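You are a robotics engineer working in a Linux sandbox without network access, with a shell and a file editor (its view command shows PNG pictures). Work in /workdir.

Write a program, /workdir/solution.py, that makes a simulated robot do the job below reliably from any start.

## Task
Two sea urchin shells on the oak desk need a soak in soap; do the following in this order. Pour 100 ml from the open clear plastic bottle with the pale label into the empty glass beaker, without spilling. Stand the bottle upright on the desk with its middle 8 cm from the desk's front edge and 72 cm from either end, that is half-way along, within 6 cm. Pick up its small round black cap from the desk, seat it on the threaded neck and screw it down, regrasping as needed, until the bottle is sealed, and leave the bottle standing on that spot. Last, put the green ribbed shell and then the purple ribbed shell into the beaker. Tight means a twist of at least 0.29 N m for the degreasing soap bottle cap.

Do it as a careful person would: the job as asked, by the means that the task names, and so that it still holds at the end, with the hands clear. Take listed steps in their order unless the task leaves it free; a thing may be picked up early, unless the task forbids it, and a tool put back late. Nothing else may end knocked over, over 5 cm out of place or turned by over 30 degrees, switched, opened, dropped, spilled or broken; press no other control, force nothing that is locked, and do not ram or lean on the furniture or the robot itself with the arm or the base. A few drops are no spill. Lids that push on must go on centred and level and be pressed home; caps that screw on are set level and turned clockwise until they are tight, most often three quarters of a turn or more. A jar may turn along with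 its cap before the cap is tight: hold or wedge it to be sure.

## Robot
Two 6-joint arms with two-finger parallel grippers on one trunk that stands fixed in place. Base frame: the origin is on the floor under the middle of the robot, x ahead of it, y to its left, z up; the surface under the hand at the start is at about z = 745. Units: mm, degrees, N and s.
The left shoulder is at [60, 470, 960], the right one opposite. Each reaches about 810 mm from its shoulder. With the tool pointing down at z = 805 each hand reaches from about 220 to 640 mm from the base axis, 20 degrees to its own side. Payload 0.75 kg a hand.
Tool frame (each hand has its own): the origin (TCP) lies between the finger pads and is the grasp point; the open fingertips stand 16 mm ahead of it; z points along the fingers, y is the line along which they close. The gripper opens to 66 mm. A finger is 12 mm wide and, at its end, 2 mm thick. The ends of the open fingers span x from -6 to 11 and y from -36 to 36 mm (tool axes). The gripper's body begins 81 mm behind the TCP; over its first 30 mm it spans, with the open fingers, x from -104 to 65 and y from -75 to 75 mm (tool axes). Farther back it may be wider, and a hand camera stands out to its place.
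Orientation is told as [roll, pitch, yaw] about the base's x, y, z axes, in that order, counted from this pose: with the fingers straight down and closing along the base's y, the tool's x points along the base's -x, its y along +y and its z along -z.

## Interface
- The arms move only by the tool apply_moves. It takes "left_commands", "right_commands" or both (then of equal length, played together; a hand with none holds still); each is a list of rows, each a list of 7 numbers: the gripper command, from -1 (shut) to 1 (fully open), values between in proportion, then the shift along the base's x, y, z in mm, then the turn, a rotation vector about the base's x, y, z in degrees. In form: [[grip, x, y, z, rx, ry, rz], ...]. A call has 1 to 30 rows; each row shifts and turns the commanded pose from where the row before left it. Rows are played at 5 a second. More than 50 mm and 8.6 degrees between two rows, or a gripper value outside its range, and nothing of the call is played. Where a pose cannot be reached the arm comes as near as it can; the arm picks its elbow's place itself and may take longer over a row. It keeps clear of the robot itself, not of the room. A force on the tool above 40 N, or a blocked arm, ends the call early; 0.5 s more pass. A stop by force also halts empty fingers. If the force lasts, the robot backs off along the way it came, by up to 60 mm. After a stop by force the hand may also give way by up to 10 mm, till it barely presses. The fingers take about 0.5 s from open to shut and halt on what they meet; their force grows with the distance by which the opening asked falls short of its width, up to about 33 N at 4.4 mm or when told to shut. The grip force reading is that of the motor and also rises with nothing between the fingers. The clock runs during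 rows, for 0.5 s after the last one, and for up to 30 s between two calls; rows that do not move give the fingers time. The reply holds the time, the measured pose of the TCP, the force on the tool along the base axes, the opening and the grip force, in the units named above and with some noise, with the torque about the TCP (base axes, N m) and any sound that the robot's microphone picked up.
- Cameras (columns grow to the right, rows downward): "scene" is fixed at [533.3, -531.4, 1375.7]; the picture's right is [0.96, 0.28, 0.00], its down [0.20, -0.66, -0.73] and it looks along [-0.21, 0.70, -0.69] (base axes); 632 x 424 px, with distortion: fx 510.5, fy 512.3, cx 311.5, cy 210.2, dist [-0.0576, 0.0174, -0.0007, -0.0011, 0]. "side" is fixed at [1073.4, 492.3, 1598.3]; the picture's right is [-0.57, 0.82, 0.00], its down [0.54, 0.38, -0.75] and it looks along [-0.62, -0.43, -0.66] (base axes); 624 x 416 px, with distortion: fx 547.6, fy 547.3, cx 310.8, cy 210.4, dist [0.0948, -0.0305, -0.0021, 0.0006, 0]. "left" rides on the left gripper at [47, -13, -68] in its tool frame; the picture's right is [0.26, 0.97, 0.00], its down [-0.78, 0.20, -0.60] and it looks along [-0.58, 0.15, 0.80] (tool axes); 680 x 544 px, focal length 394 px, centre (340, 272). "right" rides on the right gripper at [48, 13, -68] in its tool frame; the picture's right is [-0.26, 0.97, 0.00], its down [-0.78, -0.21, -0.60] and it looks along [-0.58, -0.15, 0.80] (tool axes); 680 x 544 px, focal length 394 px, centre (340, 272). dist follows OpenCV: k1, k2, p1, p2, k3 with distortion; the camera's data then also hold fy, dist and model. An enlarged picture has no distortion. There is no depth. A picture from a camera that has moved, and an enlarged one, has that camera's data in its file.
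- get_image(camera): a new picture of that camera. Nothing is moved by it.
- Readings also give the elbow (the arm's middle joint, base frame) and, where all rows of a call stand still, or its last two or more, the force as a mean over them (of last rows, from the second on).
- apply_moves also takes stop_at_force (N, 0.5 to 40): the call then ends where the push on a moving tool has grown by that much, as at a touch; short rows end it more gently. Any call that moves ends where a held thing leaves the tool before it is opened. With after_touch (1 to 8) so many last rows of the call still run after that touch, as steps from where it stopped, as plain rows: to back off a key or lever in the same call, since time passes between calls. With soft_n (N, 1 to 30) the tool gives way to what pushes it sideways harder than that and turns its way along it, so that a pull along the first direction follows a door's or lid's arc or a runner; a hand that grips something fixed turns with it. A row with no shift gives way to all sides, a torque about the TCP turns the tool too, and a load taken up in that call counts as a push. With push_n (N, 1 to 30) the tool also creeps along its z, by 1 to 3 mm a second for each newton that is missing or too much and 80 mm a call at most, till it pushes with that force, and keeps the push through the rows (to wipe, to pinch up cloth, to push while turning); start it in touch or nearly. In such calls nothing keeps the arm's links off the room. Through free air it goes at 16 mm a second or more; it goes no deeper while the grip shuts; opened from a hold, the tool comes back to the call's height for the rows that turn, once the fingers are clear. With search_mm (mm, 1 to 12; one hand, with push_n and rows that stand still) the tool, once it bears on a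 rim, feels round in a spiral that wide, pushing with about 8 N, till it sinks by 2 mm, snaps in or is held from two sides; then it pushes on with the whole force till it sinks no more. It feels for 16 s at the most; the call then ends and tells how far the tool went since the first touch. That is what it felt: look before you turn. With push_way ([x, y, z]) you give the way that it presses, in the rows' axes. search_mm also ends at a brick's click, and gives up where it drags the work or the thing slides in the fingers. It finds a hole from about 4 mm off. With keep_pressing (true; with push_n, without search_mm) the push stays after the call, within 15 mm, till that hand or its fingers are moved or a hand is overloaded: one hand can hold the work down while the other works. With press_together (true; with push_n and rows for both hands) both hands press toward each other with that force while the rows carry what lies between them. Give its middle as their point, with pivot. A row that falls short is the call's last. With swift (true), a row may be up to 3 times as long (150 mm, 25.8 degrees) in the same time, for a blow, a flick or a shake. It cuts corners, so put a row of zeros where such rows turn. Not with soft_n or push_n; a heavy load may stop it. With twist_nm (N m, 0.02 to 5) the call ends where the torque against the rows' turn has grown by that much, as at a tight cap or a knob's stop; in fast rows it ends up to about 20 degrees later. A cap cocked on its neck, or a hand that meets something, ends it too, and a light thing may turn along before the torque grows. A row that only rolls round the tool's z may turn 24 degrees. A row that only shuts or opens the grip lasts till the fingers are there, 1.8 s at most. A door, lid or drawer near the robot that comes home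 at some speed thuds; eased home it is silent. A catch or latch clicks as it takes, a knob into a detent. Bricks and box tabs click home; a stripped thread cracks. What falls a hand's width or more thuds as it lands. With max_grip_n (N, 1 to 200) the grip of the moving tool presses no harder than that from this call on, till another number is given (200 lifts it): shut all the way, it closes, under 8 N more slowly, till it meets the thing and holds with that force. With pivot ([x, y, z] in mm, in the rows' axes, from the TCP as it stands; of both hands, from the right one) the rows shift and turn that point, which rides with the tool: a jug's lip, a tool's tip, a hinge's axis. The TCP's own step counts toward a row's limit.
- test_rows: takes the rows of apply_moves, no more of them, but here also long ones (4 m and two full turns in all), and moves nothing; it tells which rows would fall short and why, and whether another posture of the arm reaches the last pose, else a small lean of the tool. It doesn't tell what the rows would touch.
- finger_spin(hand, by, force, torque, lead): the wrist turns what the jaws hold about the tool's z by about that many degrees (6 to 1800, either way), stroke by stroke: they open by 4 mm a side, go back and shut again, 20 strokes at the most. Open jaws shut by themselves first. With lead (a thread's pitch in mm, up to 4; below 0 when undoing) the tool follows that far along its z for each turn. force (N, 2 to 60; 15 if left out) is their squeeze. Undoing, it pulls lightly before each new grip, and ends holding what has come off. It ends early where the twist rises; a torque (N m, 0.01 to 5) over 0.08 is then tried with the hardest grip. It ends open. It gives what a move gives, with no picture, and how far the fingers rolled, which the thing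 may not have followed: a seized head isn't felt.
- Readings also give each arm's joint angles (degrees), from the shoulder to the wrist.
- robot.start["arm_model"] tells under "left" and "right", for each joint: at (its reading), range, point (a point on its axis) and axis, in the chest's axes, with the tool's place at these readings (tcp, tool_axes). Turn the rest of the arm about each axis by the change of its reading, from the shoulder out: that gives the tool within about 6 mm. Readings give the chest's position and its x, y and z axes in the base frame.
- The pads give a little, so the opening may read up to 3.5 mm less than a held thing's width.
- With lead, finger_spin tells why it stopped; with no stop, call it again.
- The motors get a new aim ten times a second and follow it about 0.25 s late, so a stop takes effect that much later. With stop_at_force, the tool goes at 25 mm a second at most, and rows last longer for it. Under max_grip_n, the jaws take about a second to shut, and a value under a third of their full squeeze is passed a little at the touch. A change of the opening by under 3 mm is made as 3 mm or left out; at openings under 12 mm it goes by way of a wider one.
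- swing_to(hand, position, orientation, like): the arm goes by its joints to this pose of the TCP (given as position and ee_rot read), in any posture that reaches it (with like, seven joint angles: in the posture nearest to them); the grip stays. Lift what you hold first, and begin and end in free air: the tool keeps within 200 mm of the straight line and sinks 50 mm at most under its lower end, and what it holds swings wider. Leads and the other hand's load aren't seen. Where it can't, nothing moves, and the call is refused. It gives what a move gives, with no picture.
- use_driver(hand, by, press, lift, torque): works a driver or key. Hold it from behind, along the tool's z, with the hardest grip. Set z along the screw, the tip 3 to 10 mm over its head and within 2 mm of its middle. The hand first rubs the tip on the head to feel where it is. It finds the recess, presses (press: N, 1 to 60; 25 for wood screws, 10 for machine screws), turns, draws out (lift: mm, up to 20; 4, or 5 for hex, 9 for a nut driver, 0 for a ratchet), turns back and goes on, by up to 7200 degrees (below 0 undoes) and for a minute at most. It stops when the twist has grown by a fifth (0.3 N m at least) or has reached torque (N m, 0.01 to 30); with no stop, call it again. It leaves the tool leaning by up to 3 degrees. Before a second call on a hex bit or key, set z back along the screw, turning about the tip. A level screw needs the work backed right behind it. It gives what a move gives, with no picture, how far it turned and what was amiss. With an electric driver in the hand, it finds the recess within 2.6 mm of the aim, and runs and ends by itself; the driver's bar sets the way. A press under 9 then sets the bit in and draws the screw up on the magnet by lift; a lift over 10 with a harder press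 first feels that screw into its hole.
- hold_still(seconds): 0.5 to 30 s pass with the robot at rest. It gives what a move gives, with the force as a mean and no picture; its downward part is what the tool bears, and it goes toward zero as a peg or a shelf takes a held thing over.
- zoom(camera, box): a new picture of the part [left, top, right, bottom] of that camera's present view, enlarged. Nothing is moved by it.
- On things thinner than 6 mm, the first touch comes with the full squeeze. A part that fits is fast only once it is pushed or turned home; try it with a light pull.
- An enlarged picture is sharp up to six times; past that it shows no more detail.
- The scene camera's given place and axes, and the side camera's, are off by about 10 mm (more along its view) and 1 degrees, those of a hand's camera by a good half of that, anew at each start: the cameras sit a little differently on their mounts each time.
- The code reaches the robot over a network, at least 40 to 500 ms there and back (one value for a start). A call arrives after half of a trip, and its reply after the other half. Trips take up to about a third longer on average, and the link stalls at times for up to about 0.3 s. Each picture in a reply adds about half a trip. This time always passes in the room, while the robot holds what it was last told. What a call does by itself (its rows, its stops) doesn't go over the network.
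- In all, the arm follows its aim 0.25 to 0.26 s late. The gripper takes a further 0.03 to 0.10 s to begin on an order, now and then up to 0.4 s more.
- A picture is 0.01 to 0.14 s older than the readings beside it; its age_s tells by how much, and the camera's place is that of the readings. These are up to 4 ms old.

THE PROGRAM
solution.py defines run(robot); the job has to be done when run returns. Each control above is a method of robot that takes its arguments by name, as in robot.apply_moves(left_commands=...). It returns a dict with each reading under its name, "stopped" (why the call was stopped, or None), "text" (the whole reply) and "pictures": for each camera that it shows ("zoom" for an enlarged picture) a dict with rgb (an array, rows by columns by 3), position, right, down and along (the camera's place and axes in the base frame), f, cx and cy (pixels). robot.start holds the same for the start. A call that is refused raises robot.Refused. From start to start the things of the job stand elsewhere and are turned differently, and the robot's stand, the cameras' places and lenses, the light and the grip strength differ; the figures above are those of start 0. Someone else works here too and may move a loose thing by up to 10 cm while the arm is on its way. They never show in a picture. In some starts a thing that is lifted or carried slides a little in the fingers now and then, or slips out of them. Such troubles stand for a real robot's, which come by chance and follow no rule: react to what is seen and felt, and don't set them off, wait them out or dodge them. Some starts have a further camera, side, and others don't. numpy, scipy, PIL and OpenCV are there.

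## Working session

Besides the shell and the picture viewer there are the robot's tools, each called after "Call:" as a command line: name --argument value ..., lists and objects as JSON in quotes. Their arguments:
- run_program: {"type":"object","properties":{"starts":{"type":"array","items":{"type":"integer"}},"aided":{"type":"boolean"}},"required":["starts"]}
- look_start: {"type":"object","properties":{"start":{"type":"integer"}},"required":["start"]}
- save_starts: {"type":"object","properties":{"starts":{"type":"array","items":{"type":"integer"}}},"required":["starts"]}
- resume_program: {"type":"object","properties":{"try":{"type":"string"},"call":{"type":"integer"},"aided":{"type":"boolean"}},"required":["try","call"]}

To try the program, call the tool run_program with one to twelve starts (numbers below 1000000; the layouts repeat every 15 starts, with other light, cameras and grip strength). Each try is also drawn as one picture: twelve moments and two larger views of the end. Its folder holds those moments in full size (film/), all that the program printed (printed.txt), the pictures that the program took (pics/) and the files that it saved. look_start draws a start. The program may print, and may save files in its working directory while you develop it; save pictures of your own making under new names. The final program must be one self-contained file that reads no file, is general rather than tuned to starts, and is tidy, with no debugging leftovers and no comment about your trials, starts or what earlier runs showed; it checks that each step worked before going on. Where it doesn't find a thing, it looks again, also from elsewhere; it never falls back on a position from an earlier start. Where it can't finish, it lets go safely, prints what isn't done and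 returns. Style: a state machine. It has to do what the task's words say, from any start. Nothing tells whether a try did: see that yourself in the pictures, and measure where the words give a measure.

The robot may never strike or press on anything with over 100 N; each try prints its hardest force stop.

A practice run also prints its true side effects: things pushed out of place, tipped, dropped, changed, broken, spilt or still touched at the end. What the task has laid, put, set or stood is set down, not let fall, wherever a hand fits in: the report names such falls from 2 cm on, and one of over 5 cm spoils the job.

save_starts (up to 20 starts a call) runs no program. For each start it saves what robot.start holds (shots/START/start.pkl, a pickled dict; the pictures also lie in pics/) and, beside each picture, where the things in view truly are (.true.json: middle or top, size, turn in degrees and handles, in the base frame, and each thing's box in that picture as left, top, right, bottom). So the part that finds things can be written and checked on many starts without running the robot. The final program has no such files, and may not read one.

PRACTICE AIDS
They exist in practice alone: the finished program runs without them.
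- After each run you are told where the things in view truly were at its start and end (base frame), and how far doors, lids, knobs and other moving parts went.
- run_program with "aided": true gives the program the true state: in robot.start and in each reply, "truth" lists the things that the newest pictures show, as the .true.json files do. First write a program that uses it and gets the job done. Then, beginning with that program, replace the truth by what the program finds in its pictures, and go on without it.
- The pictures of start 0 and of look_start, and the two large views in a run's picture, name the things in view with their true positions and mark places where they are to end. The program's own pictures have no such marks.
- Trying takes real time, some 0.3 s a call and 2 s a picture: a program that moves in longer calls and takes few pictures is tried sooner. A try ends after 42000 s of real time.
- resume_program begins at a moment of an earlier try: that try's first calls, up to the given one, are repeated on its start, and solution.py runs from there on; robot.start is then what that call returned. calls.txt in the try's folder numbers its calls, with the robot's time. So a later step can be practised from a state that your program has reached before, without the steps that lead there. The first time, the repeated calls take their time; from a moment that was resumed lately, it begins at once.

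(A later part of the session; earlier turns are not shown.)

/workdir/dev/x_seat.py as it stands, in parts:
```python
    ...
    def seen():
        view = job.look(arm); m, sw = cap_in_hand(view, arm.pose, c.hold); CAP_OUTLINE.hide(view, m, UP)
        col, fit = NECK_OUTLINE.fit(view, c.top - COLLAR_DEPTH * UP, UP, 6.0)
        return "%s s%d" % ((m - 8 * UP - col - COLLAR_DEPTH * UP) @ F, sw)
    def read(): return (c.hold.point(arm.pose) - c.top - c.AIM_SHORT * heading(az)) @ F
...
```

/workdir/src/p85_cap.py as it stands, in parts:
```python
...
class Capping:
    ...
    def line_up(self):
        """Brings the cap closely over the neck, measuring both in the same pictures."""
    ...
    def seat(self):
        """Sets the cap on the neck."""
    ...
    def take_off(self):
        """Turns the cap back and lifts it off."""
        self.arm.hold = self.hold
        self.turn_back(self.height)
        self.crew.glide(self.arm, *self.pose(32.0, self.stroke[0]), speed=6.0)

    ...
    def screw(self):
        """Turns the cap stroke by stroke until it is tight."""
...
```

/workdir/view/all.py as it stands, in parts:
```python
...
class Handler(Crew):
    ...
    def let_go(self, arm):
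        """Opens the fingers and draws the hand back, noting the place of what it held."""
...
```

View /tmp/i.png

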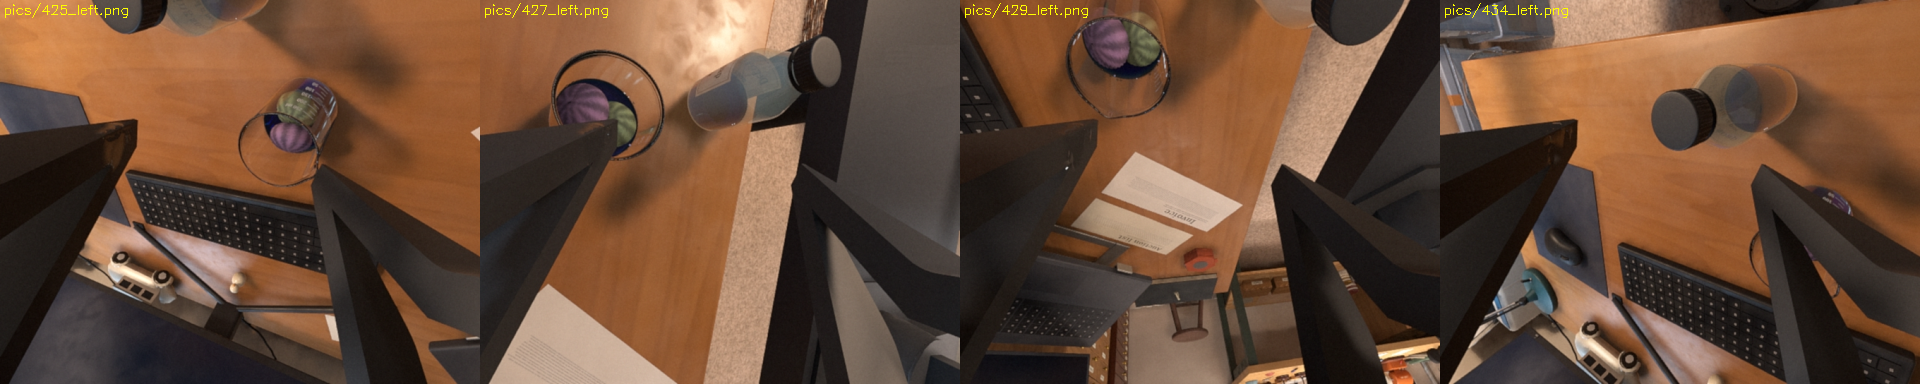

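```bash
cd /workdir && cat > /tmp/body2.py <<'E'
    count = [0]; line_up = c.line_up
    def counted():
        count[0] += 1; line_up()
    c.line_up = counted
    for k in range(9):
        count[0] = 0; c.as_taken = replace(c.hold)
        c.seat()
        print(" ".join(f"seated after {count[0]} line-ups {read()} seen {seen()}".split()))
        if k < 8:
            c.take_off()
    c.screw(); print("turned", c.turned)
    job.let_go(arm)
E
cd dev && python x_seat.py 043_start161 /tmp/body2.py
```

```text
259 590.2 s get_image
```

Call:
resume_program --try "043_start161" --call 259

```text
start 161: the program ran to its end; ended at 1069 s after 314 calls; force stops 0; side effects: soap bottle is still touched; picture: runs/045_start161/film.png
truly, at the start (base frame, mm): degreasing soap bottle middle [427.0, -188.0, 824.0], turned -167.0 degrees; lab beaker middle [521.0, -63.0, 792.0], turned 96.0 degrees; desk top top [566.0, -269.0, 745.0], turned -135.0 degrees; sea urchin shell middle [337.0, -248.0, 757.0], turned -33.0 degrees; sea urchin shell middle [418.0, -291.0, 757.0], turned -135.0 degrees; degreasing soap bottle cap middle [460.0, -7.0, 753.0], turned -135.0 degrees; wide monitor middle [678.0, -508.0, 981.0], turned -135.0 degrees; keyboard middle [552.0, -332.0, 753.0], turned -134.0 degrees
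truly, at the end (base frame, mm): degreasing soap bottle middle [376.0, -85.0, 824.0], turned -144.0 degrees; lab beaker middle [521.0, -63.0, 792.0], turned 96.0 degrees; desk top top [566.0, -269.0, 745.0], turned -135.0 degrees; sea urchin shell middle [337.0, -248.0, 757.0], turned -33.0 degrees; sea urchin shell middle [418.0, -291.0, 757.0], turned -135.0 degrees; degreasing soap bottle cap middle [376.0, -84.0, 899.0], turned -18.0 degrees; folded invoice middle [629.0, 85.0, 745.0], its own corners [[569.0, 186.0, 745.0], [595.0, -28.0, 745.0], [690.0, -16.0, 745.0], [663.0, 197.0, 745.0]], 100% lying open; keyboard middle [552.0, -332.0, 753.0], turned -134.0 degrees; leaflet middle [739.0, 88.0, 745.0], its own corners [[688.0, 184.0, 745.0], [705.0, -15.0, 745.0], [790.0, -8.0, 745.0], [773.0, 192.0, 745.0]], 100% lying open
seated after 1 line-ups [ 0.4 -0.1 -9.8] seen [ 0. 0.2 -9.6] s0
seated after 1 line-ups [ 0.9 0.3 -9.4] seen [ 0.2 0.3 -9.7] s0
seated after 1 line-ups [ 0.9 -0.6 -9.6] seen [-0.4 0.2 -9.3] s0
seated after 2 line-ups [ 1. -0.8 -9.2] seen [-0.7 -0. -9.3] s2
seated after 1 line-ups [ 1.9 -0.6 -9. ] seen [-0.6 0. -9.2] s2
seated after 1 line-ups [ 1.8 0. -8.9] seen [-0.6 0. -9.2] s2
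seated after 1 line-ups [ 0.6 -0.2 -8.9] seen [ 0. 0.3 -9.7] s0
seated after 1 line-ups [ 0.4 0.5 -9.2] seen [-0.5 0.1 -9.2] s0
seated after 3 line-ups [ 1.6 -0.7 -9.8] seen [-0. 0.2 -9.6] s0
turned 280.0
```

```bash
cd /workdir && python tools/build.py /tmp/v8.py && cp /tmp/v8.py solution.py && cp /tmp/v8.py view/v8.py && tail -5 solution.py && wc solution.py && python -c "import ast;ast.parse(open('solution.py').read())" && diff /tmp/v7.py /tmp/v8.py
```

```text
left? 6 Units are mm, degrees, N and ml; places are in the robot's base frame.
left? 109 same way round on both arms; all methods also take stacks of them."""
left? 533 can read as a force that stops it; then it goes on from there, a few times at most."""
left? 2043 since a light touch does not shift it in the fingers; at last the hand feels its way."""
left? 2222 raises a Setback; then the hands recover and the state is tried again."""
2504 lines
unused ['_', '__getitem__']
        return "done"


def run(robot):
    Job(robot).run()
  2504  13681 119440 solution.py
1985a1986
>     OVER_COLLAR = 14.2      # then its middle is so far over the collar
2040,2046d2040
<     def wall_brightness(self, view):
<         """How bright the view is where the lower half of the cap's wall should be."""
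<         edge = self.hold.point(self.arm.pose)
<         wall = edge + 17.0 * heading(bearing(view.origin - edge) + np.arange(-45.0, 46.0, 3.0))
<         pixels = view.project([wall + 3.0 * UP, wall + 6.0 * UP])
<         return np.nanmean(sampled(tones(view), pixels)[..., 0])
< 
2048,2049c2042,2043
<         """Lowers the cap, and tells whether it has slid over the neck, rather than given
<         way in the fingers. If it bears on the rim, the hand feels for the way."""
---
>         """Lowers the cap over the neck. Each time that it meets the rim it is lined up anew,
>         since a light touch does not shift it in the fingers; at last the hand feels its way."""
2051,2054c2045,2050
<         dark = self.wall_brightness(crew.look(arm))
<         crew.glide(arm, *self.pose(-9.0, azimuth), speed=2.5, rest=3)
<         if self.height < -5.0:
<             crew.glide(arm, *self.pose(-15.0, azimuth), speed=2.5, rest=3)
---
>         for _ in range(5):
>             self.line_up()
>             crew.glide(arm, *self.pose(-9.0, azimuth), speed=2.5, rest=3)
>             if self.height < -5.0:
>                 crew.glide(arm, *self.pose(-15.0, azimuth), speed=2.5, rest=3)
>                 break
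2057,2060c2053,2063
<         view = crew.look(arm)
<         _, swivel = cap_in_hand(view, arm.pose, self.hold)
<         return (self.height < self.SEATED and abs(swivel) < 10.0
<                 and self.wall_brightness(view) < dark + 0.3)
---
> 
>     def is_seated(self):
>         """Whether the cap has slid over the neck, rather than given way in the fingers:
>         then the picture shows it level, and close over the bottle's collar."""
>         view = self.crew.look(self.arm)
>         middle, swivel = cap_in_hand(view, self.arm.pose, self.hold)
>         CAP_OUTLINE.hide(view, middle, UP)
>         expected = middle - self.OVER_COLLAR * UP
>         collar, fit = NECK_OUTLINE.fit(view, expected, UP, 6.0)
>         off = np.linalg.norm(np.cross(collar - expected, unit(expected - view.origin)))
>         return self.height < self.SEATED and abs(swivel) < 10.0 and fit > 0.5 and off < 2.5
2066,2070c2069,2070
<         for _ in range(3):
<             self.line_up()
<             if self.lower():
<                 self.arm.hold, self.cap_height = None, self.height
<                 return
---
>         self.lower()
>         if not self.is_seated():
2072c2072,2073
<         raise BadHold("the cap does not slide over the neck")
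---
>             raise BadHold("the cap does not slide over the neck")
>         self.arm.hold, self.cap_height = None, self.height
```

Call:
run_program --starts '[155,157,158,160,162,164,165,166,167,168,176,178]'

```text
start 155: the program ran to its end; ended at 784 s after 432 calls; force stops 0; side effects: none; picture: runs/046_start155/film.png
truly, at the start (base frame, mm): degreasing soap bottle middle [373.0, 69.0, 824.0], turned 59.0 degrees; lab beaker middle [525.0, 296.0, 792.0], turned -101.0 degrees; desk top top [640.0, 160.0, 745.0], turned -90.0 degrees; sea urchin shell middle [463.0, 88.0, 757.0], turned 167.0 degrees; sea urchin shell middle [518.0, 150.0, 757.0], turned 98.0 degrees; degreasing soap bottle cap middle [380.0, 270.0, 753.0], turned -90.0 degrees; folded invoice middle [435.0, 455.0, 745.0], its own corners [[321.0, 484.0, 745.0], [490.0, 351.0, 745.0], [549.0, 426.0, 745.0], [380.0, 559.0, 745.0]], 100% lying open; leaflet middle [510.0, 535.0, 745.0], its own corners [[406.0, 567.0, 745.0], [559.0, 438.0, 745.0], [614.0, 503.0, 745.0], [461.0, 632.0, 745.0]], 100% lying open
truly, at the end (base frame, mm): degreasing soap bottle middle [377.0, 169.0, 824.0], turned 60.0 degrees; lab beaker middle [525.0, 296.0, 792.0], turned -101.0 degrees; desk top top [640.0, 160.0, 745.0], turned -90.0 degrees; sea urchin shell middle [515.0, 298.0, 782.0], turned -131.0 degrees; sea urchin shell middle [539.0, 288.0, 788.0], turned 104.0 degrees; folded invoice middle [435.0, 455.0, 745.0], its own corners [[321.0, 484.0, 745.0], [490.0, 351.0, 745.0], [549.0, 426.0, 745.0], [380.0, 559.0, 745.0]], 100% lying open; degreasing soap bottle cap middle [377.0, 169.0, 899.0], turned 4.0 degrees; earbud case lid middle [389.0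, 650.0, 765.0], turned to -0.0 degrees (shut 0.0, open 110.0); earbud case middle [390.0, 650.0, 753.0], turned -78.0 degrees; leaflet middle [510.0, 535.0, 745.0], its own corners [[406.0, 567.0, 745.0], [559.0, 438.0, 745.0], [614.0, 503.0, 745.0], [461.0, 632.0, 745.0]], 100% lying open
truly, parts that move: earbud case lid turns from 0 (shut) to 110 (open) degrees: -0 at the start, -0 to -0 on the way, -0 at the end; laptop lid turns from 0 (shut) to 125 (open) degrees: 97 at the start, 97 to 97 on the way, 97 at the end; laptop power button slides from 0 (shut) to 3 (open) mm: -0 at the start, -0 to -0 on the way, -0 at the end; wide monitor power button slides from 0 (shut) to 3 (open) mm: -0 at the start, -0 to -0 on the way, -0 at the end
Poured 102 ml.
The job is done.

start 157: the program ran to its end; ended at 883 s after 388 calls; force stops 0; side effects: none; picture: runs/046_start157/film.png
truly, at the start (base frame, mm): degreasing soap bottle middle [393.0, 246.0, 824.0], turned 46.0 degrees; lab beaker middle [525.0, 279.0, 792.0], turned -102.0 degrees; desk top top [640.0, 210.0, 745.0], turned -90.0 degrees; sea urchin shell middle [475.0, 21.0, 757.0], turned 90.0 degrees; sea urchin shell middle [554.0, 42.0, 757.0], turned -134.0 degrees; degreasing soap bottle cap middle [380.0, 320.0, 753.0], turned -90.0 degrees; folded invoice middle [435.0, 505.0, 745.0], its own corners [[321.0, 534.0, 745.0], [491.0, 401.0, 745.0], [549.0, 476.0, 745.0], [380.0, 609.0, 745.0]], 100% lying open
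truly, at the end (base frame, mm): degreasing soap bottle middle [376.0, 195.0, 824.0], turned 39.0 degrees; lab beaker middle [525.0, 279.0, 792.0], turned -102.0 degrees; desk top top [640.0, 210.0, 745.0], turned -90.0 degrees; sea urchin shell middle [515.0, 273.0, 783.0], turned 99.0 degrees; sea urchin shell middle [541.0, 279.0, 787.0], turned -96.0 degrees; degreasing soap bottle cap middle [376.0, 195.0, 899.0], turned -40.0 degrees; folded invoice middle [435.0, 505.0, 745.0], its own corners [[321.0, 534.0, 745.0], [491.0, 401.0, 745.0], [549.0, 476.0, 745.0], [380.0, 609.0, 745.0]], 100% lying open; earbud case lid middle [389.0, 700.0, 765.0], turned to -0.0 degrees (shut 0.0, open 110.0); earbud case middle [390.0, 700.0, 753.0], turned -78.0 degrees; leaflet middle [510.0, 585.0, 745.0], its own corners [[406.0, 617.0, 745.0], [559.0, 488.0, 745.0], [614.0, 553.0, 745.0], [461.0, 682.0, 745.0]], 100% lying open
truly, parts that move: earbud case lid turns from 0 (shut) to 110 (open) degrees: -0 at the start, -0 to -0 on the way, -0 at the end; laptop lid turns from 0 (shut) to 125 (open) degrees: 97 at the start, 97 to 97 on the way, 97 at the end; desk lamp shade turns from -10 (shut) to 45 (open) degrees: -0 at the start, -0 to -0 on the way, -0 at the end; desk lamp upper arm turns from -30 (shut) to 40 (open) degrees: -0 at the start, -0 to -0 on the way, -0 at the end; desk lamp lower arm turns from -30 (shut) to 20 (open) degrees: -0 at the start, -0 to -0 on the way, -0 at the end; desk lamp switch turns from 0 (shut) to 50 (open) degrees: -0 at the start, -0 to -0 on the way, -0 at the end; laptop power button slides from 0 (shut) to 3 (open) mm: -0 at the start, -0 to -0 on the way, -0 at the end; wide monitor power button slides from 0 (shut) to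 3 (open) mm: -0 at the start, -0 to -0 on the way, -0 at the end
Poured 102 ml.
The job is done.

start 158: the program ran to its end; ended at 875 s after 443 calls; force stops 0; side effects: none; picture: runs/046_start158/film.png
truly, at the start (base frame, mm): degreasing soap bottle middle [431.0, 148.0, 824.0], turned -82.0 degrees; lab beaker middle [541.0, 299.0, 792.0], turned 5.0 degrees; desk top top [640.0, 160.0, 745.0], turned -90.0 degrees; sea urchin shell middle [528.0, -48.0, 757.0], turned 167.0 degrees; sea urchin shell middle [463.0, 44.0, 757.0], turned 149.0 degrees; degreasing soap bottle cap middle [380.0, 270.0, 753.0], turned -90.0 degrees
truly, at the end (base frame, mm): degreasing soap bottle middle [377.0, 155.0, 824.0], turned -92.0 degrees; lab beaker middle [541.0, 299.0, 792.0], turned 5.0 degrees; desk top top [640.0, 160.0, 745.0], turned -90.0 degrees; sea urchin shell middle [552.0, 305.0, 784.0], turned -178.0 degrees; sea urchin shell middle [530.0, 289.0, 788.0], turned 164.0 degrees; folded invoice middle [435.0, 455.0, 745.0], its own corners [[321.0, 484.0, 745.0], [490.0, 351.0, 745.0], [549.0, 426.0, 745.0], [380.0, 559.0, 745.0]], 100% lying open; earbud case lid middle [389.0, 650.0, 765.0], turned to -0.0 degrees (shut 0.0, open 110.0); degreasing soap bottle cap middle [377.0, 155.0, 899.0], turned -13.0 degrees; earbud case middle [390.0, 650.0, 753.0], turned -78.0 degrees; leaflet middle [510.0, 535.0, 745.0], its own corners [[406.0, 567.0, 745.0], [559.0, 438.0, 745.0], [614.0, 503.0, 745.0], [461.0, 632.0, 745.0]], 100% lying open
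truly, parts that move: earbud case lid turns from 0 (shut) to 110 (open) degrees: -0 at the start, -0 to -0 on the way, -0 at the end; laptop lid turns from 0 (shut) to 125 (open) degrees: 97 at the start, 97 to 97 on the way, 97 at the end; desk lamp switch turns from 0 (shut) to 50 (open) degrees: -0 at the start, -0 to -0 on the way, -0 at the end; laptop power button slides from 0 (shut) to 3 (open) mm: -0 at the start, -0 to -0 on the way, -0 at the end; wide monitor power button slides from 0 (shut) to 3 (open) mm: -0 at the start, -0 to -0 on the way, -0 at the end
Poured 104 ml.
The job is done.

start 160: the program ran to its end; ended at 736 s after 401 calls; force stops 0; side effects: none; picture: runs/046_start160/film.png
truly, at the start (base frame, mm): degreasing soap bottle middle [390.0, 48.0, 824.0], turned 37.0 degrees; lab beaker middle [433.0, 253.0, 792.0], turned -115.0 degrees; desk top top [590.0, 210.0, 745.0], turned -90.0 degrees; sea urchin shell middle [487.0, 0.0, 757.0], turned -124.0 degrees; sea urchin shell middle [428.0, 143.0, 757.0], turned 105.0 degrees; degreasing soap bottle cap middle [330.0, 320.0, 753.0], turned -90.0 degrees; folded invoice middle [385.0, 505.0, 745.0], its own corners [[271.0, 534.0, 745.0], [440.0, 401.0, 745.0], [499.0, 476.0, 745.0], [330.0, 609.0, 745.0]], 100% lying open
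truly, at the end (base frame, mm): degreasing soap bottle middle [324.0, 183.0, 824.0], turned 18.0 degrees; lab beaker middle [433.0, 253.0, 792.0], turned -115.0 degrees; desk top top [590.0, 210.0, 745.0], turned -90.0 degrees; sea urchin shell middle [443.0, 250.0, 783.0], turned -109.0 degrees; sea urchin shell middle [416.0, 253.0, 788.0], turned 132.0 degrees; degreasing soap bottle cap middle [324.0, 183.0, 899.0], turned -37.0 degrees; folded invoice middle [385.0, 505.0, 745.0], its own corners [[271.0, 534.0, 745.0], [440.0, 401.0, 745.0], [499.0, 476.0, 745.0], [330.0, 609.0, 745.0]], 100% lying open; earbud case lid middle [339.0, 700.0, 765.0], turned to -0.0 degrees (shut 0.0, open 110.0); leaflet middle [460.0, 585.0, 745.0], its own corners [[356.0, 617.0, 745.0], [509.0, 488.0, 745.0], [564.0, 553.0, 745.0], [411.0, 682.0, 745.0]], 100% lying open; earbud case middle [340.0, 700.0, 753.0], turned -78.0 degrees
truly, parts that move: earbud case lid turns from 0 (shut) to 110 (open) degrees: -0 at the start, -0 to -0 on the way, -0 at the end; wide monitor power button slides from 0 (shut) to 3 (open) mm: -0 at the start, -0 to -0 on the way, -0 at the end; desk lamp shade turns from -10 (shut) to 45 (open) degrees: -0 at the start, -0 to -0 on the way, -0 at the end; laptop lid turns from 0 (shut) to 125 (open) degrees: 97 at the start, 97 to 97 on the way, 97 at the end; laptop power button slides from 0 (shut) to 3 (open) mm: -0 at the start, -0 to -0 on the way, -0 at the end
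Poured 105 ml.
The job is done.

start 162: the program ran to its end; ended at 812 s after 420 calls; force stops 0; side effects: none; picture: runs/046_start162/film.png
truly, at the start (base frame, mm): degreasing soap bottle middle [392.0, -66.0, 824.0], turned -62.0 degrees; lab beaker middle [606.0, -68.0, 792.0], turned 69.0 degrees; desk top top [672.0, -163.0, 745.0], turned -135.0 degrees; sea urchin shell middle [405.0, -285.0, 757.0], turned -108.0 degrees; sea urchin shell middle [535.0, -176.0, 757.0], turned 130.0 degrees; degreasing soap bottle cap middle [566.0, 99.0, 753.0], turned -135.0 degrees
truly, at the end (base frame, mm): degreasing soap bottle middle [483.0, 22.0, 824.0], turned -61.0 degrees; lab beaker middle [606.0, -68.0, 792.0], turned 69.0 degrees; desk top top [672.0, -163.0, 745.0], turned -135.0 degrees; sea urchin shell middle [602.0, -77.0, 782.0], turned -98.0 degrees; sea urchin shell middle [613.0, -52.0, 787.0], turned 139.0 degrees; desk lamp shade middle [439.0, -749.0, 1059.0], turned to -0.0 degrees (shut -10.0, open 45.0); computer mouse middle [389.0, -502.0, 767.0], turned -65.0 degrees; mouse mat middle [340.0, -481.0, 746.0], turned -139.0 degrees; desk lamp upper arm middle [384.0, -833.0, 1115.0], turned to -0.0 degrees (shut -30.0, open 40.0); wide monitor power button middle [509.0, -650.0, 861.0], slid to -0.0 (shut 0.0, open 3.0); desk lamp lower arm middle [386.0, -831.0, 930.0], turned to -0.0 degrees (shut -30.0, open 20.0); desk lamp switch middle [367.0, -770.0, 783.0], turned to -0.0 degrees (shut 0.0, open 50.0)
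truly, parts that move: desk lamp shade turns from -10 (shut) to 45 (open) degrees: -0 at the start, -0 to -0 on the way, -0 at the end; desk lamp upper arm turns from -30 (shut) to 40 (open) degrees: -0 at the start, -0 to -0 on the way, -0 at the end; desk lamp lower arm turns from -30 (shut) to 20 (open) degrees: -0 at the start, -0 to -0 on the way, -0 at the end; desk lamp switch turns from 0 (shut) to 50 (open) degrees: -0 at the start, -0 to -0 on the way, -0 at the end; wide monitor power button slides from 0 (shut) to 3 (open) mm: -0 at the start, -0 to -0 on the way, -0 at the end; earbud case lid turns from 0 (shut) to 110 (open) degrees: -0 at the start, -0 to -0 on the way, -0 at the end; right desk pedestal first drawer slides from 0 (shut) to 459 (open) mm: 0 at the start, 0 to 0 on the way, 0 at the end; right desk pedestal second drawer slides from 0 (shut) to 459 (open) mm: 0 at the start, 0 to 0 on the way, 0 at the end
Poured 101 ml.
Setback in take_shell: the green shell is no longer where it was
The job is done.

start 164: the program ran to its end; ended at 843 s after 402 calls; force stops 0; side effects: none; picture: runs/046_start164/film.png
truly, at the start (base frame, mm): degreasing soap bottle middle [323.0, 75.0, 824.0], turned 89.0 degrees; lab beaker middle [461.0, 258.0, 792.0], turned 29.0 degrees; desk top top [590.0, 210.0, 745.0], turned -90.0 degrees; sea urchin shell middle [420.0, 58.0, 757.0], turned 84.0 degrees; sea urchin shell middle [497.0, 110.0, 757.0], turned -126.0 degrees; degreasing soap bottle cap middle [330.0, 320.0, 753.0], turned -90.0 degrees; folded invoice middle [385.0, 505.0, 745.0], its own corners [[271.0, 534.0, 745.0], [440.0, 401.0, 745.0], [499.0, 476.0, 745.0], [330.0, 609.0, 745.0]], 100% lying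 open
truly, at the end (base frame, mm): degreasing soap bottle middle [332.0, 202.0, 824.0], turned 95.0 degrees; lab beaker middle [461.0, 258.0, 792.0], turned 29.0 degrees; desk top top [590.0, 210.0, 745.0], turned -90.0 degrees; sea urchin shell middle [452.0, 258.0, 781.0], turned 105.0 degrees; sea urchin shell middle [478.0, 256.0, 787.0], turned -99.0 degrees; degreasing soap bottle cap middle [332.0, 202.0, 899.0], turned -7.0 degrees; folded invoice middle [385.0, 505.0, 745.0], its own corners [[271.0, 534.0, 745.0], [440.0, 401.0, 745.0], [499.0, 476.0, 745.0], [330.0, 609.0, 745.0]], 100% lying open; earbud case lid middle [339.0, 700.0, 765.0], turned to -0.0 degrees (shut 0.0, open 110.0); leaflet middle [460.0, 585.0, 745.0], its own corners [[356.0, 617.0, 745.0], [509.0, 488.0, 745.0], [564.0, 553.0, 745.0], [411.0, 682.0, 745.0]], 100% lying open; earbud case middle [340.0, 700.0, 753.0], turned -78.0 degrees
truly, parts that move: earbud case lid turns from 0 (shut) to 110 (open) degrees: -0 at the start, -0 to -0 on the way, -0 at the end; wide monitor power button slides from 0 (shut) to 3 (open) mm: -0 at the start, -0 to -0 on the way, -0 at the end; desk lamp shade turns from -10 (shut) to 45 (open) degrees: -0 at the start, -0 to -0 on the way, -0 at the end; laptop lid turns from 0 (shut) to 125 (open) degrees: 97 at the start, 97 to 97 on the way, 97 at the end; desk lamp upper arm turns from -30 (shut) to 40 (open) degrees: -0 at the start, -0 to -0 on the way, -0 at the end; desk lamp lower arm turns from -30 (shut) to 20 (open) degrees: -0 at the start, -0 to -0 on the way, -0 at the end; desk lamp switch turns from 0 (shut) to 50 (open) degrees: -0 at the start, -0 to -0 on the way, -0 at the end; laptop power button slides from 0 (shut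) to 3 (open) mm: -0 at the start, -0 to -0 on the way, -0 at the end
Poured 95 ml.
Setback in take_shell: the purple shell has been moved
The job is done.

start 165: the program ran to its end; ended at 1054 s after 542 calls; force stops 0; side effects: none; picture: runs/046_start165/film.png
truly, at the start (base frame, mm): degreasing soap bottle middle [459.0, -39.0, 824.0], turned 43.0 degrees; lab beaker middle [625.0, 99.0, 792.0], turned -152.0 degrees; desk top top [672.0, -92.0, 745.0], turned -135.0 degrees; sea urchin shell middle [450.0, -164.0, 757.0], turned 66.0 degrees; sea urchin shell middle [523.0, -81.0, 757.0], turned 39.0 degrees; degreasing soap bottle cap middle [566.0, 170.0, 753.0], turned -135.0 degrees; mouse mat middle [339.0, -410.0, 746.0], turned -139.0 degrees; computer mouse middle [389.0, -431.0, 767.0], turned -65.0 degrees; keyboard middle [658.0, -156.0, 753.0], turned -134.0 degrees
truly, at the end (base frame, mm): degreasing soap bottle middle [485.0, 89.0, 824.0], turned 47.0 degrees; lab beaker middle [624.0, 99.0, 792.0], turned -152.0 degrees; sea urchin shell middle [613.0, 94.0, 781.0], turned 90.0 degrees; sea urchin shell middle [637.0, 104.0, 787.0], turned 61.0 degrees; desk lamp shade middle [439.0, -678.0, 1059.0], turned to -0.0 degrees (shut -10.0, open 45.0); wide monitor power button middle [508.0, -579.0, 861.0], slid to -0.0 (shut 0.0, open 3.0); desk lamp lower arm middle [385.0, -760.0, 930.0], turned to -0.0 degrees (shut -30.0, open 20.0); computer mouse middle [389.0, -431.0, 767.0], turned -65.0 degrees; mouse mat middle [339.0, -410.0, 746.0], turned -139.0 degrees; desk lamp switch middle [367.0, -699.0, 783.0], turned to -0.0 degrees (shut 0.0, open 50.0); desk lamp middle [407.0, -739.0, 770.0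], turned -135.0 degrees
truly, parts that move: desk lamp shade turns from -10 (shut) to 45 (open) degrees: -0 at the start, -0 to -0 on the way, -0 at the end; desk lamp upper arm turns from -30 (shut) to 40 (open) degrees: -0 at the start, -0 to -0 on the way, -0 at the end; desk lamp lower arm turns from -30 (shut) to 20 (open) degrees: -0 at the start, -0 to -0 on the way, -0 at the end; desk lamp switch turns from 0 (shut) to 50 (open) degrees: -0 at the start, -0 to -0 on the way, -0 at the end; wide monitor power button slides from 0 (shut) to 3 (open) mm: -0 at the start, -0 to -0 on the way, -0 at the end; earbud case lid turns from 0 (shut) to 110 (open) degrees: -0 at the start, -0 to -0 on the way, -0 at the end; right desk pedestal first drawer slides from 0 (shut) to 459 (open) mm: 0 at the start, 0 to 0 on the way, 0 at the end
Poured 96 ml.
Setback in take_shell: the purple shell has been moved
The job is done.

start 166: the program ran to its end; ended at 1047 s after 498 calls; force stops 0; side effects: none; picture: runs/046_start166/film.png
truly, at the start (base frame, mm): degreasing soap bottle middle [397.0, 89.0, 824.0], turned 48.0 degrees; lab beaker middle [510.0, 349.0, 792.0], turned -56.0 degrees; desk top top [640.0, 210.0, 745.0], turned -90.0 degrees; sea urchin shell middle [506.0, -53.0, 757.0], turned -96.0 degrees; sea urchin shell middle [555.0, 114.0, 757.0], turned 70.0 degrees; degreasing soap bottle cap middle [380.0, 320.0, 753.0], turned -90.0 degrees
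truly, at the end (base frame, mm): degreasing soap bottle middle [371.0, 195.0, 824.0], turned 58.0 degrees; lab beaker middle [510.0, 349.0, 792.0], turned -56.0 degrees; desk top top [640.0, 210.0, 745.0], turned -90.0 degrees; sea urchin shell middle [505.0, 357.0, 781.0], turned -66.0 degrees; sea urchin shell middle [519.0, 335.0, 788.0], turned 95.0 degrees; degreasing soap bottle cap middle [371.0, 195.0, 899.0], turned -51.0 degrees; folded invoice middle [435.0, 505.0, 745.0], its own corners [[321.0, 534.0, 745.0], [491.0, 401.0, 745.0], [549.0, 476.0, 745.0], [380.0, 609.0, 745.0]], 100% lying open; earbud case lid middle [389.0, 700.0, 765.0], turned to -0.0 degrees (shut 0.0, open 110.0); leaflet middle [510.0, 585.0, 745.0], its own corners [[406.0, 617.0, 745.0], [559.0, 488.0, 745.0], [614.0, 553.0, 745.0], [461.0, 682.0, 745.0]], 100% lying open; earbud case middle [390.0, 700.0, 753.0], turned -78.0 degrees
truly, parts that move: earbud case lid turns from 0 (shut) to 110 (open) degrees: -0 at the start, -0 to -0 on the way, -0 at the end; laptop lid turns from 0 (shut) to 125 (open) degrees: 97 at the start, 97 to 97 on the way, 97 at the end; laptop power button slides from 0 (shut) to 3 (open) mm: -0 at the start, -0 to -0 on the way, -0 at the end; wide monitor power button slides from 0 (shut) to 3 (open) mm: -0 at the start, -0 to -0 on the way, -0 at the end
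Setback in aim_bottle: the bottle has slid in the fingers
Poured 100 ml.
The job is done.

start 167: the program ran to its end; ended at 878 s after 432 calls; force stops 0; side effects: none; picture: runs/046_start167/film.png
truly, at the start (base frame, mm): degreasing soap bottle middle [430.0, -4.0, 824.0], turned -11.0 degrees; lab beaker middle [547.0, 20.0, 792.0], turned 39.0 degrees; desk top top [672.0, -92.0, 745.0], turned -135.0 degrees; sea urchin shell middle [349.0, -168.0, 757.0], turned -42.0 degrees; sea urchin shell middle [503.0, -81.0, 757.0], turned 104.0 degrees; mouse mat middle [339.0, -410.0, 746.0], turned -139.0 degrees; computer mouse middle [389.0, -431.0, 767.0], turned -65.0 degrees; degreasing soap bottle cap middle [566.0, 170.0, 753.0], turned -135.0 degrees; keyboard middle [658.0, -156.0, 753.0], turned -134.0 degrees
truly, at the end (base frame, mm): degreasing soap bottle middle [462.0, 91.0, 824.0], turned -4.0 degrees; lab beaker middle [547.0, 20.0, 792.0], turned 39.0 degrees; desk top top [672.0, -92.0, 745.0], turned -135.0 degrees; sea urchin shell middle [543.0, 12.0, 782.0], turned -47.0 degrees; sea urchin shell middle [557.0, 34.0, 788.0], turned 133.0 degrees; desk lamp shade middle [439.0, -678.0, 1059.0], turned to -0.0 degrees (shut -10.0, open 45.0); wide monitor power button middle [508.0, -579.0, 861.0], slid to -0.0 (shut 0.0, open 3.0); desk lamp lower arm middle [385.0, -760.0, 930.0], turned to -0.0 degrees (shut -30.0, open 20.0); computer mouse middle [389.0, -431.0, 767.0], turned -65.0 degrees; mouse mat middle [339.0, -410.0, 746.0], turned -139.0 degrees; desk lamp switch middle [367.0, -699.0, 783.0], turned to -0.0 degrees (shut 0.0, open 50.0); desk lamp middle [407.0, -739.0, 770.0], turned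 -135.0 degrees
truly, parts that move: desk lamp shade turns from -10 (shut) to 45 (open) degrees: -0 at the start, -0 to -0 on the way, -0 at the end; wide monitor power button slides from 0 (shut) to 3 (open) mm: -0 at the start, -0 to -0 on the way, -0 at the end; desk lamp lower arm turns from -30 (shut) to 20 (open) degrees: -0 at the start, -0 to -0 on the way, -0 at the end; desk lamp switch turns from 0 (shut) to 50 (open) degrees: -0 at the start, -0 to -0 on the way, -0 at the end; desk lamp upper arm turns from -30 (shut) to 40 (open) degrees: -0 at the start, -0 to -0 on the way, -0 at the end; earbud case lid turns from 0 (shut) to 110 (open) degrees: -0 at the start, -0 to -0 on the way, -0 at the end
Poured 102 ml.
The job is done.

start 168: the program ran to its end; ended at 886 s after 419 calls; force stops 0; side effects: none; picture: runs/046_start168/film.png
truly, at the start (base frame, mm): degreasing soap bottle middle [419.0, 256.0, 824.0], turned 137.0 degrees; lab beaker middle [510.0, 262.0, 792.0], turned -90.0 degrees; desk top top [590.0, 210.0, 745.0], turned -90.0 degrees; sea urchin shell middle [444.0, 22.0, 757.0], turned -6.0 degrees; sea urchin shell middle [445.0, 124.0, 757.0], turned 112.0 degrees; degreasing soap bottle cap middle [330.0, 320.0, 753.0], turned -90.0 degrees; folded invoice middle [385.0, 505.0, 745.0], its own corners [[271.0, 534.0, 745.0], [440.0, 401.0, 745.0], [499.0, 476.0, 745.0], [330.0, 609.0, 745.0]], 100% lying open; mouse mat middle [580.0, -250.0, 746.0], turned -94.0 degrees; computer mouse middle [630.0, -230.0, 767.0], turned -20.0 degrees; leaflet middle [460.0, 585.0, 745.0], its own corners [[356.0, 617.0, 745.0], [509.0, 488.0, 745.0], [564.0, 553.0, 745.0], [411.0, 682.0, 745.0]],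 100% lying open
truly, at the end (base frame, mm): degreasing soap bottle middle [322.0, 196.0, 824.0], turned 92.0 degrees; lab beaker middle [503.0, 191.0, 792.0], turned -88.0 degrees; desk top top [590.0, 210.0, 745.0], turned -90.0 degrees; sea urchin shell middle [507.0, 179.0, 781.0], turned 7.0 degrees; sea urchin shell middle [499.0, 204.0, 788.0], turned 39.0 degrees; degreasing soap bottle cap middle [322.0, 196.0, 899.0], turned -10.0 degrees; folded invoice middle [385.0, 505.0, 745.0], its own corners [[271.0, 534.0, 745.0], [440.0, 401.0, 745.0], [499.0, 476.0, 745.0], [330.0, 609.0, 745.0]], 100% lying open; leaflet middle [460.0, 585.0, 745.0], its own corners [[356.0, 617.0, 745.0], [509.0, 488.0, 745.0], [564.0, 553.0, 745.0], [411.0, 682.0, 745.0]], 100% lying open; earbud case lid middle [339.0, 700.0, 765.0], turned to -0.0 degrees (shut 0.0, open 110.0); earbud case middle [340.0, 700.0, 753.0], turned -78.0 degrees
truly, parts that move: earbud case lid turns from 0 (shut) to 110 (open) degrees: -0 at the start, -0 to -0 on the way, -0 at the end; desk lamp shade turns from -10 (shut) to 45 (open) degrees: -0 at the start, -0 to -0 on the way, -0 at the end; laptop lid turns from 0 (shut) to 125 (open) degrees: 97 at the start, 97 to 97 on the way, 97 at the end; laptop power button slides from 0 (shut) to 3 (open) mm: -0 at the start, -0 to -0 on the way, -0 at the end; desk lamp upper arm turns from -30 (shut) to 40 (open) degrees: -0 at the start, -0 to -0 on the way, -0 at the end; desk lamp lower arm turns from -30 (shut) to 20 (open) degrees: -0 at the start, -0 to -0 on the way, -0 at the end; desk lamp switch turns from 0 (shut) to 50 (open) degrees: -0 at the start, -0 to -0 on the way, -0 at the end; wide monitor power button slides from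 0 (shut) to 3 (open) mm: -0 at the start, -0 to -0 on the way, -0 at the end
Setback in aim_bottle: the beaker has been moved
Poured 99 ml.
The job is done.

start 176: the program ran to its end; ended at 869 s after 444 calls; force stops 0; side effects: none; picture: runs/046_start176/film.png
truly, at the start (base frame, mm): degreasing soap bottle middle [427.0, -188.0, 824.0], turned -167.0 degrees; lab beaker middle [521.0, -63.0, 792.0], turned 96.0 degrees; desk top top [566.0, -269.0, 745.0], turned -135.0 degrees; sea urchin shell middle [337.0, -248.0, 757.0], turned -32.0 degrees; sea urchin shell middle [418.0, -291.0, 757.0], turned -135.0 degrees; degreasing soap bottle cap middle [460.0, -7.0, 753.0], turned -135.0 degrees; wide monitor middle [678.0, -508.0, 981.0], turned -135.0 degrees; keyboard middle [552.0, -332.0, 753.0], turned -134.0 degrees
truly, at the end (base frame, mm): degreasing soap bottle middle [361.0, -80.0, 824.0], turned -168.0 degrees; lab beaker middle [491.0, -59.0, 792.0], turned 100.0 degrees; desk top top [566.0, -269.0, 745.0], turned -135.0 degrees; sea urchin shell middle [483.0, -65.0, 781.0], turned -36.0 degrees; sea urchin shell middle [500.0, -44.0, 787.0], turned -90.0 degrees; computer mouse middle [283.0, -608.0, 767.0], turned -65.0 degrees; wide monitor middle [678.0, -508.0, 981.0], turned -135.0 degrees; mouse mat middle [233.0, -587.0, 746.0], turned -139.0 degrees; wide monitor power button middle [402.0, -756.0, 861.0], slid to -0.0 (shut 0.0, open 3.0); desk lamp shade middle [333.0, -855.0, 1059.0], turned to -0.0 degrees (shut -10.0, open 45.0); degreasing soap bottle cap middle [361.0, -80.0, 898.0], turned -17.0 degrees
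truly, parts that move: desk lamp shade turns from -10 (shut) to 45 (open) degrees: -0 at the start, -0 to -0 on the way, -0 at the end; earbud case lid turns from 0 (shut) to 110 (open) degrees: -0 at the start, -0 to -0 on the way, -0 at the end; wide monitor power button slides from 0 (shut) to 3 (open) mm: -0 at the start, -0 to -0 on the way, -0 at the end; laptop power button slides from 0 (shut) to 3 (open) mm: -0 at the start, -0 to -0 on the way, -0 at the end
Setback in pour: the beaker is no longer where it was
Poured 100 ml.
Setback in take_cap: the cap is no longer where it was
The job is done.

start 178: the program ran to its end; ended at 1028 s after 487 calls; force stops 0; side effects: none; picture: runs/046_start178/film.png
truly, at the start (base frame, mm): degreasing soap bottle middle [384.0, 169.0, 824.0], turned -142.0 degrees; lab beaker middle [501.0, 187.0, 792.0], turned -95.0 degrees; desk top top [590.0, 160.0, 745.0], turned -90.0 degrees; sea urchin shell middle [433.0, -16.0, 757.0], turned -133.0 degrees; sea urchin shell middle [511.0, 99.0, 757.0], turned 83.0 degrees; degreasing soap bottle cap middle [330.0, 270.0, 753.0], turned -90.0 degrees; folded invoice middle [385.0, 455.0, 745.0], its own corners [[271.0, 484.0, 745.0], [440.0, 351.0, 745.0], [499.0, 426.0, 745.0], [330.0, 559.0, 745.0]], 100% lying open
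truly, at the end (base frame, mm): degreasing soap bottle middle [329.0, 163.0, 824.0], turned -148.0 degrees; lab beaker middle [490.0, 257.0, 792.0], turned -94.0 degrees; desk top top [590.0, 160.0, 745.0], turned -90.0 degrees; sea urchin shell middle [501.0, 254.0, 784.0], turned -112.0 degrees; sea urchin shell middle [474.0, 257.0, 787.0], turned 94.0 degrees; folded invoice middle [385.0, 455.0, 745.0], its own corners [[271.0, 484.0, 745.0], [440.0, 351.0, 745.0], [499.0, 426.0, 745.0], [330.0, 559.0, 745.0]], 100% lying open; degreasing soap bottle cap middle [329.0, 163.0, 899.0], turned -12.0 degrees; earbud case lid middle [339.0, 650.0, 765.0], turned to -0.0 degrees (shut 0.0, open 110.0); earbud case middle [340.0, 650.0, 753.0], turned -78.0 degrees; leaflet middle [460.0, 535.0, 745.0], its own corners [[356.0, 567.0, 745.0], [509.0, 438.0, 745.0], [564.0, 503.0, 745.0], [411.0, 632.0, 745.0]], 100% lying open
truly, parts that move: earbud case lid turns from 0 (shut) to 110 (open) degrees: -0 at the start, -0 to -0 on the way, -0 at the end; desk lamp shade turns from -10 (shut) to 45 (open) degrees: -0 at the start, -0 to -0 on the way, -0 at the end; laptop lid turns from 0 (shut) to 125 (open) degrees: 97 at the start, 97 to 97 on the way, 97 at the end; desk lamp lower arm turns from -30 (shut) to 20 (open) degrees: -0 at the start, -0 to -0 on the way, -0 at the end; desk lamp switch turns from 0 (shut) to 50 (open) degrees: -0 at the start, -0 to -0 on the way, -0 at the end; laptop power button slides from 0 (shut) to 3 (open) mm: -0 at the start, -0 to -0 on the way, -0 at the end
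Setback in aim_bottle: the beaker has been moved
Poured 102 ml.
The job is done.
```

```bash
cd /workdir && cat tools/mont.py && ls runs/046_start155 runs/046_start155/film && ls runs/046_start155/pics | grep zoom | grep png | tail -8 && for s in 155 157 158 160 162 164 165 166 167 168 176 178; do echo $s $(ls runs/046_start$s/pics | grep zoom | grep png | tail -3); done; grep -n -i "spin\|twist" runs/046_start155/calls.txt | cut -c1-260 | tail
```

```text
import sys,cv2,numpy as np
def mont(files,out,cols,w=None,labels=None):
    ims=[cv2.imread(f) if isinstance(f,str) else f for f in files]
    if w: ims=[cv2.resize(i,(w,int(i.shape[0]*w/i.shape[1])),interpolation=cv2.INTER_AREA if w<i.shape[1] else cv2.INTER_CUBIC) for i in ims]
    H=max(i.shape[0] for i in ims);W=max(i.shape[1] for i in ims)
    rows=(len(ims)+cols-1)//cols
    M=np.zeros((rows*H,cols*W,3),np.uint8)
    for k,i in enumerate(ims):
        r,c=divmod(k,cols);M[r*H:r*H+i.shape[0],c*W:c*W+i.shape[1]]=i
        lab=labels[k] if labels else (files[k][-32:] if isinstance(files[k],str) else str(k))
        cv2.putText(M,lab,(c*W+3,r*H+14),0,0.45,(0,255,255),1)
    cv2.imwrite(out,M)
if __name__=='__main__':
    mont(sys.argv[4:],sys.argv[1],int(sys.argv[2]),int(sys.argv[3]) or None)
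runs/046_start155:
calls.txt
film
film.png
pics
printed.txt
solution.py

runs/046_start155/film:
00_0s.png
01_29s.png
02_63s.png
03_94s.png
04_143s.png
05_182s.png
06_252s.png
07_325s.png
08_409s.png
09_507s.png
10_658s.png
11_784s.png
226_zoom.png
228_zoom.png
230_zoom.png
232_zoom.png
234_zoom.png
236_zoom.png
238_zoom.png
240_zoom.png
155 236_zoom.png 238_zoom.png 240_zoom.png
157 231_zoom.png 233_zoom.png 236_zoom.png
158 245_zoom.png 247_zoom.png 249_zoom.png
160 237_zoom.png 239_zoom.png 241_zoom.png
162 233_zoom.png 235_zoom.png 237_zoom.png
164 244_zoom.png 246_zoom.png 249_zoom.png
165 254_zoom.png 256_zoom.png 258_zoom.png
166 327_zoom.png 329_zoom.png 331_zoom.png
167 250_zoom.png 252_zoom.png 254_zoom.png
168 240_zoom.png 242_zoom.png 245_zoom.png
176 252_zoom.png 254_zoom.png 256_zoom.png
178 261_zoom.png 263_zoom.png 265_zoom.png
```

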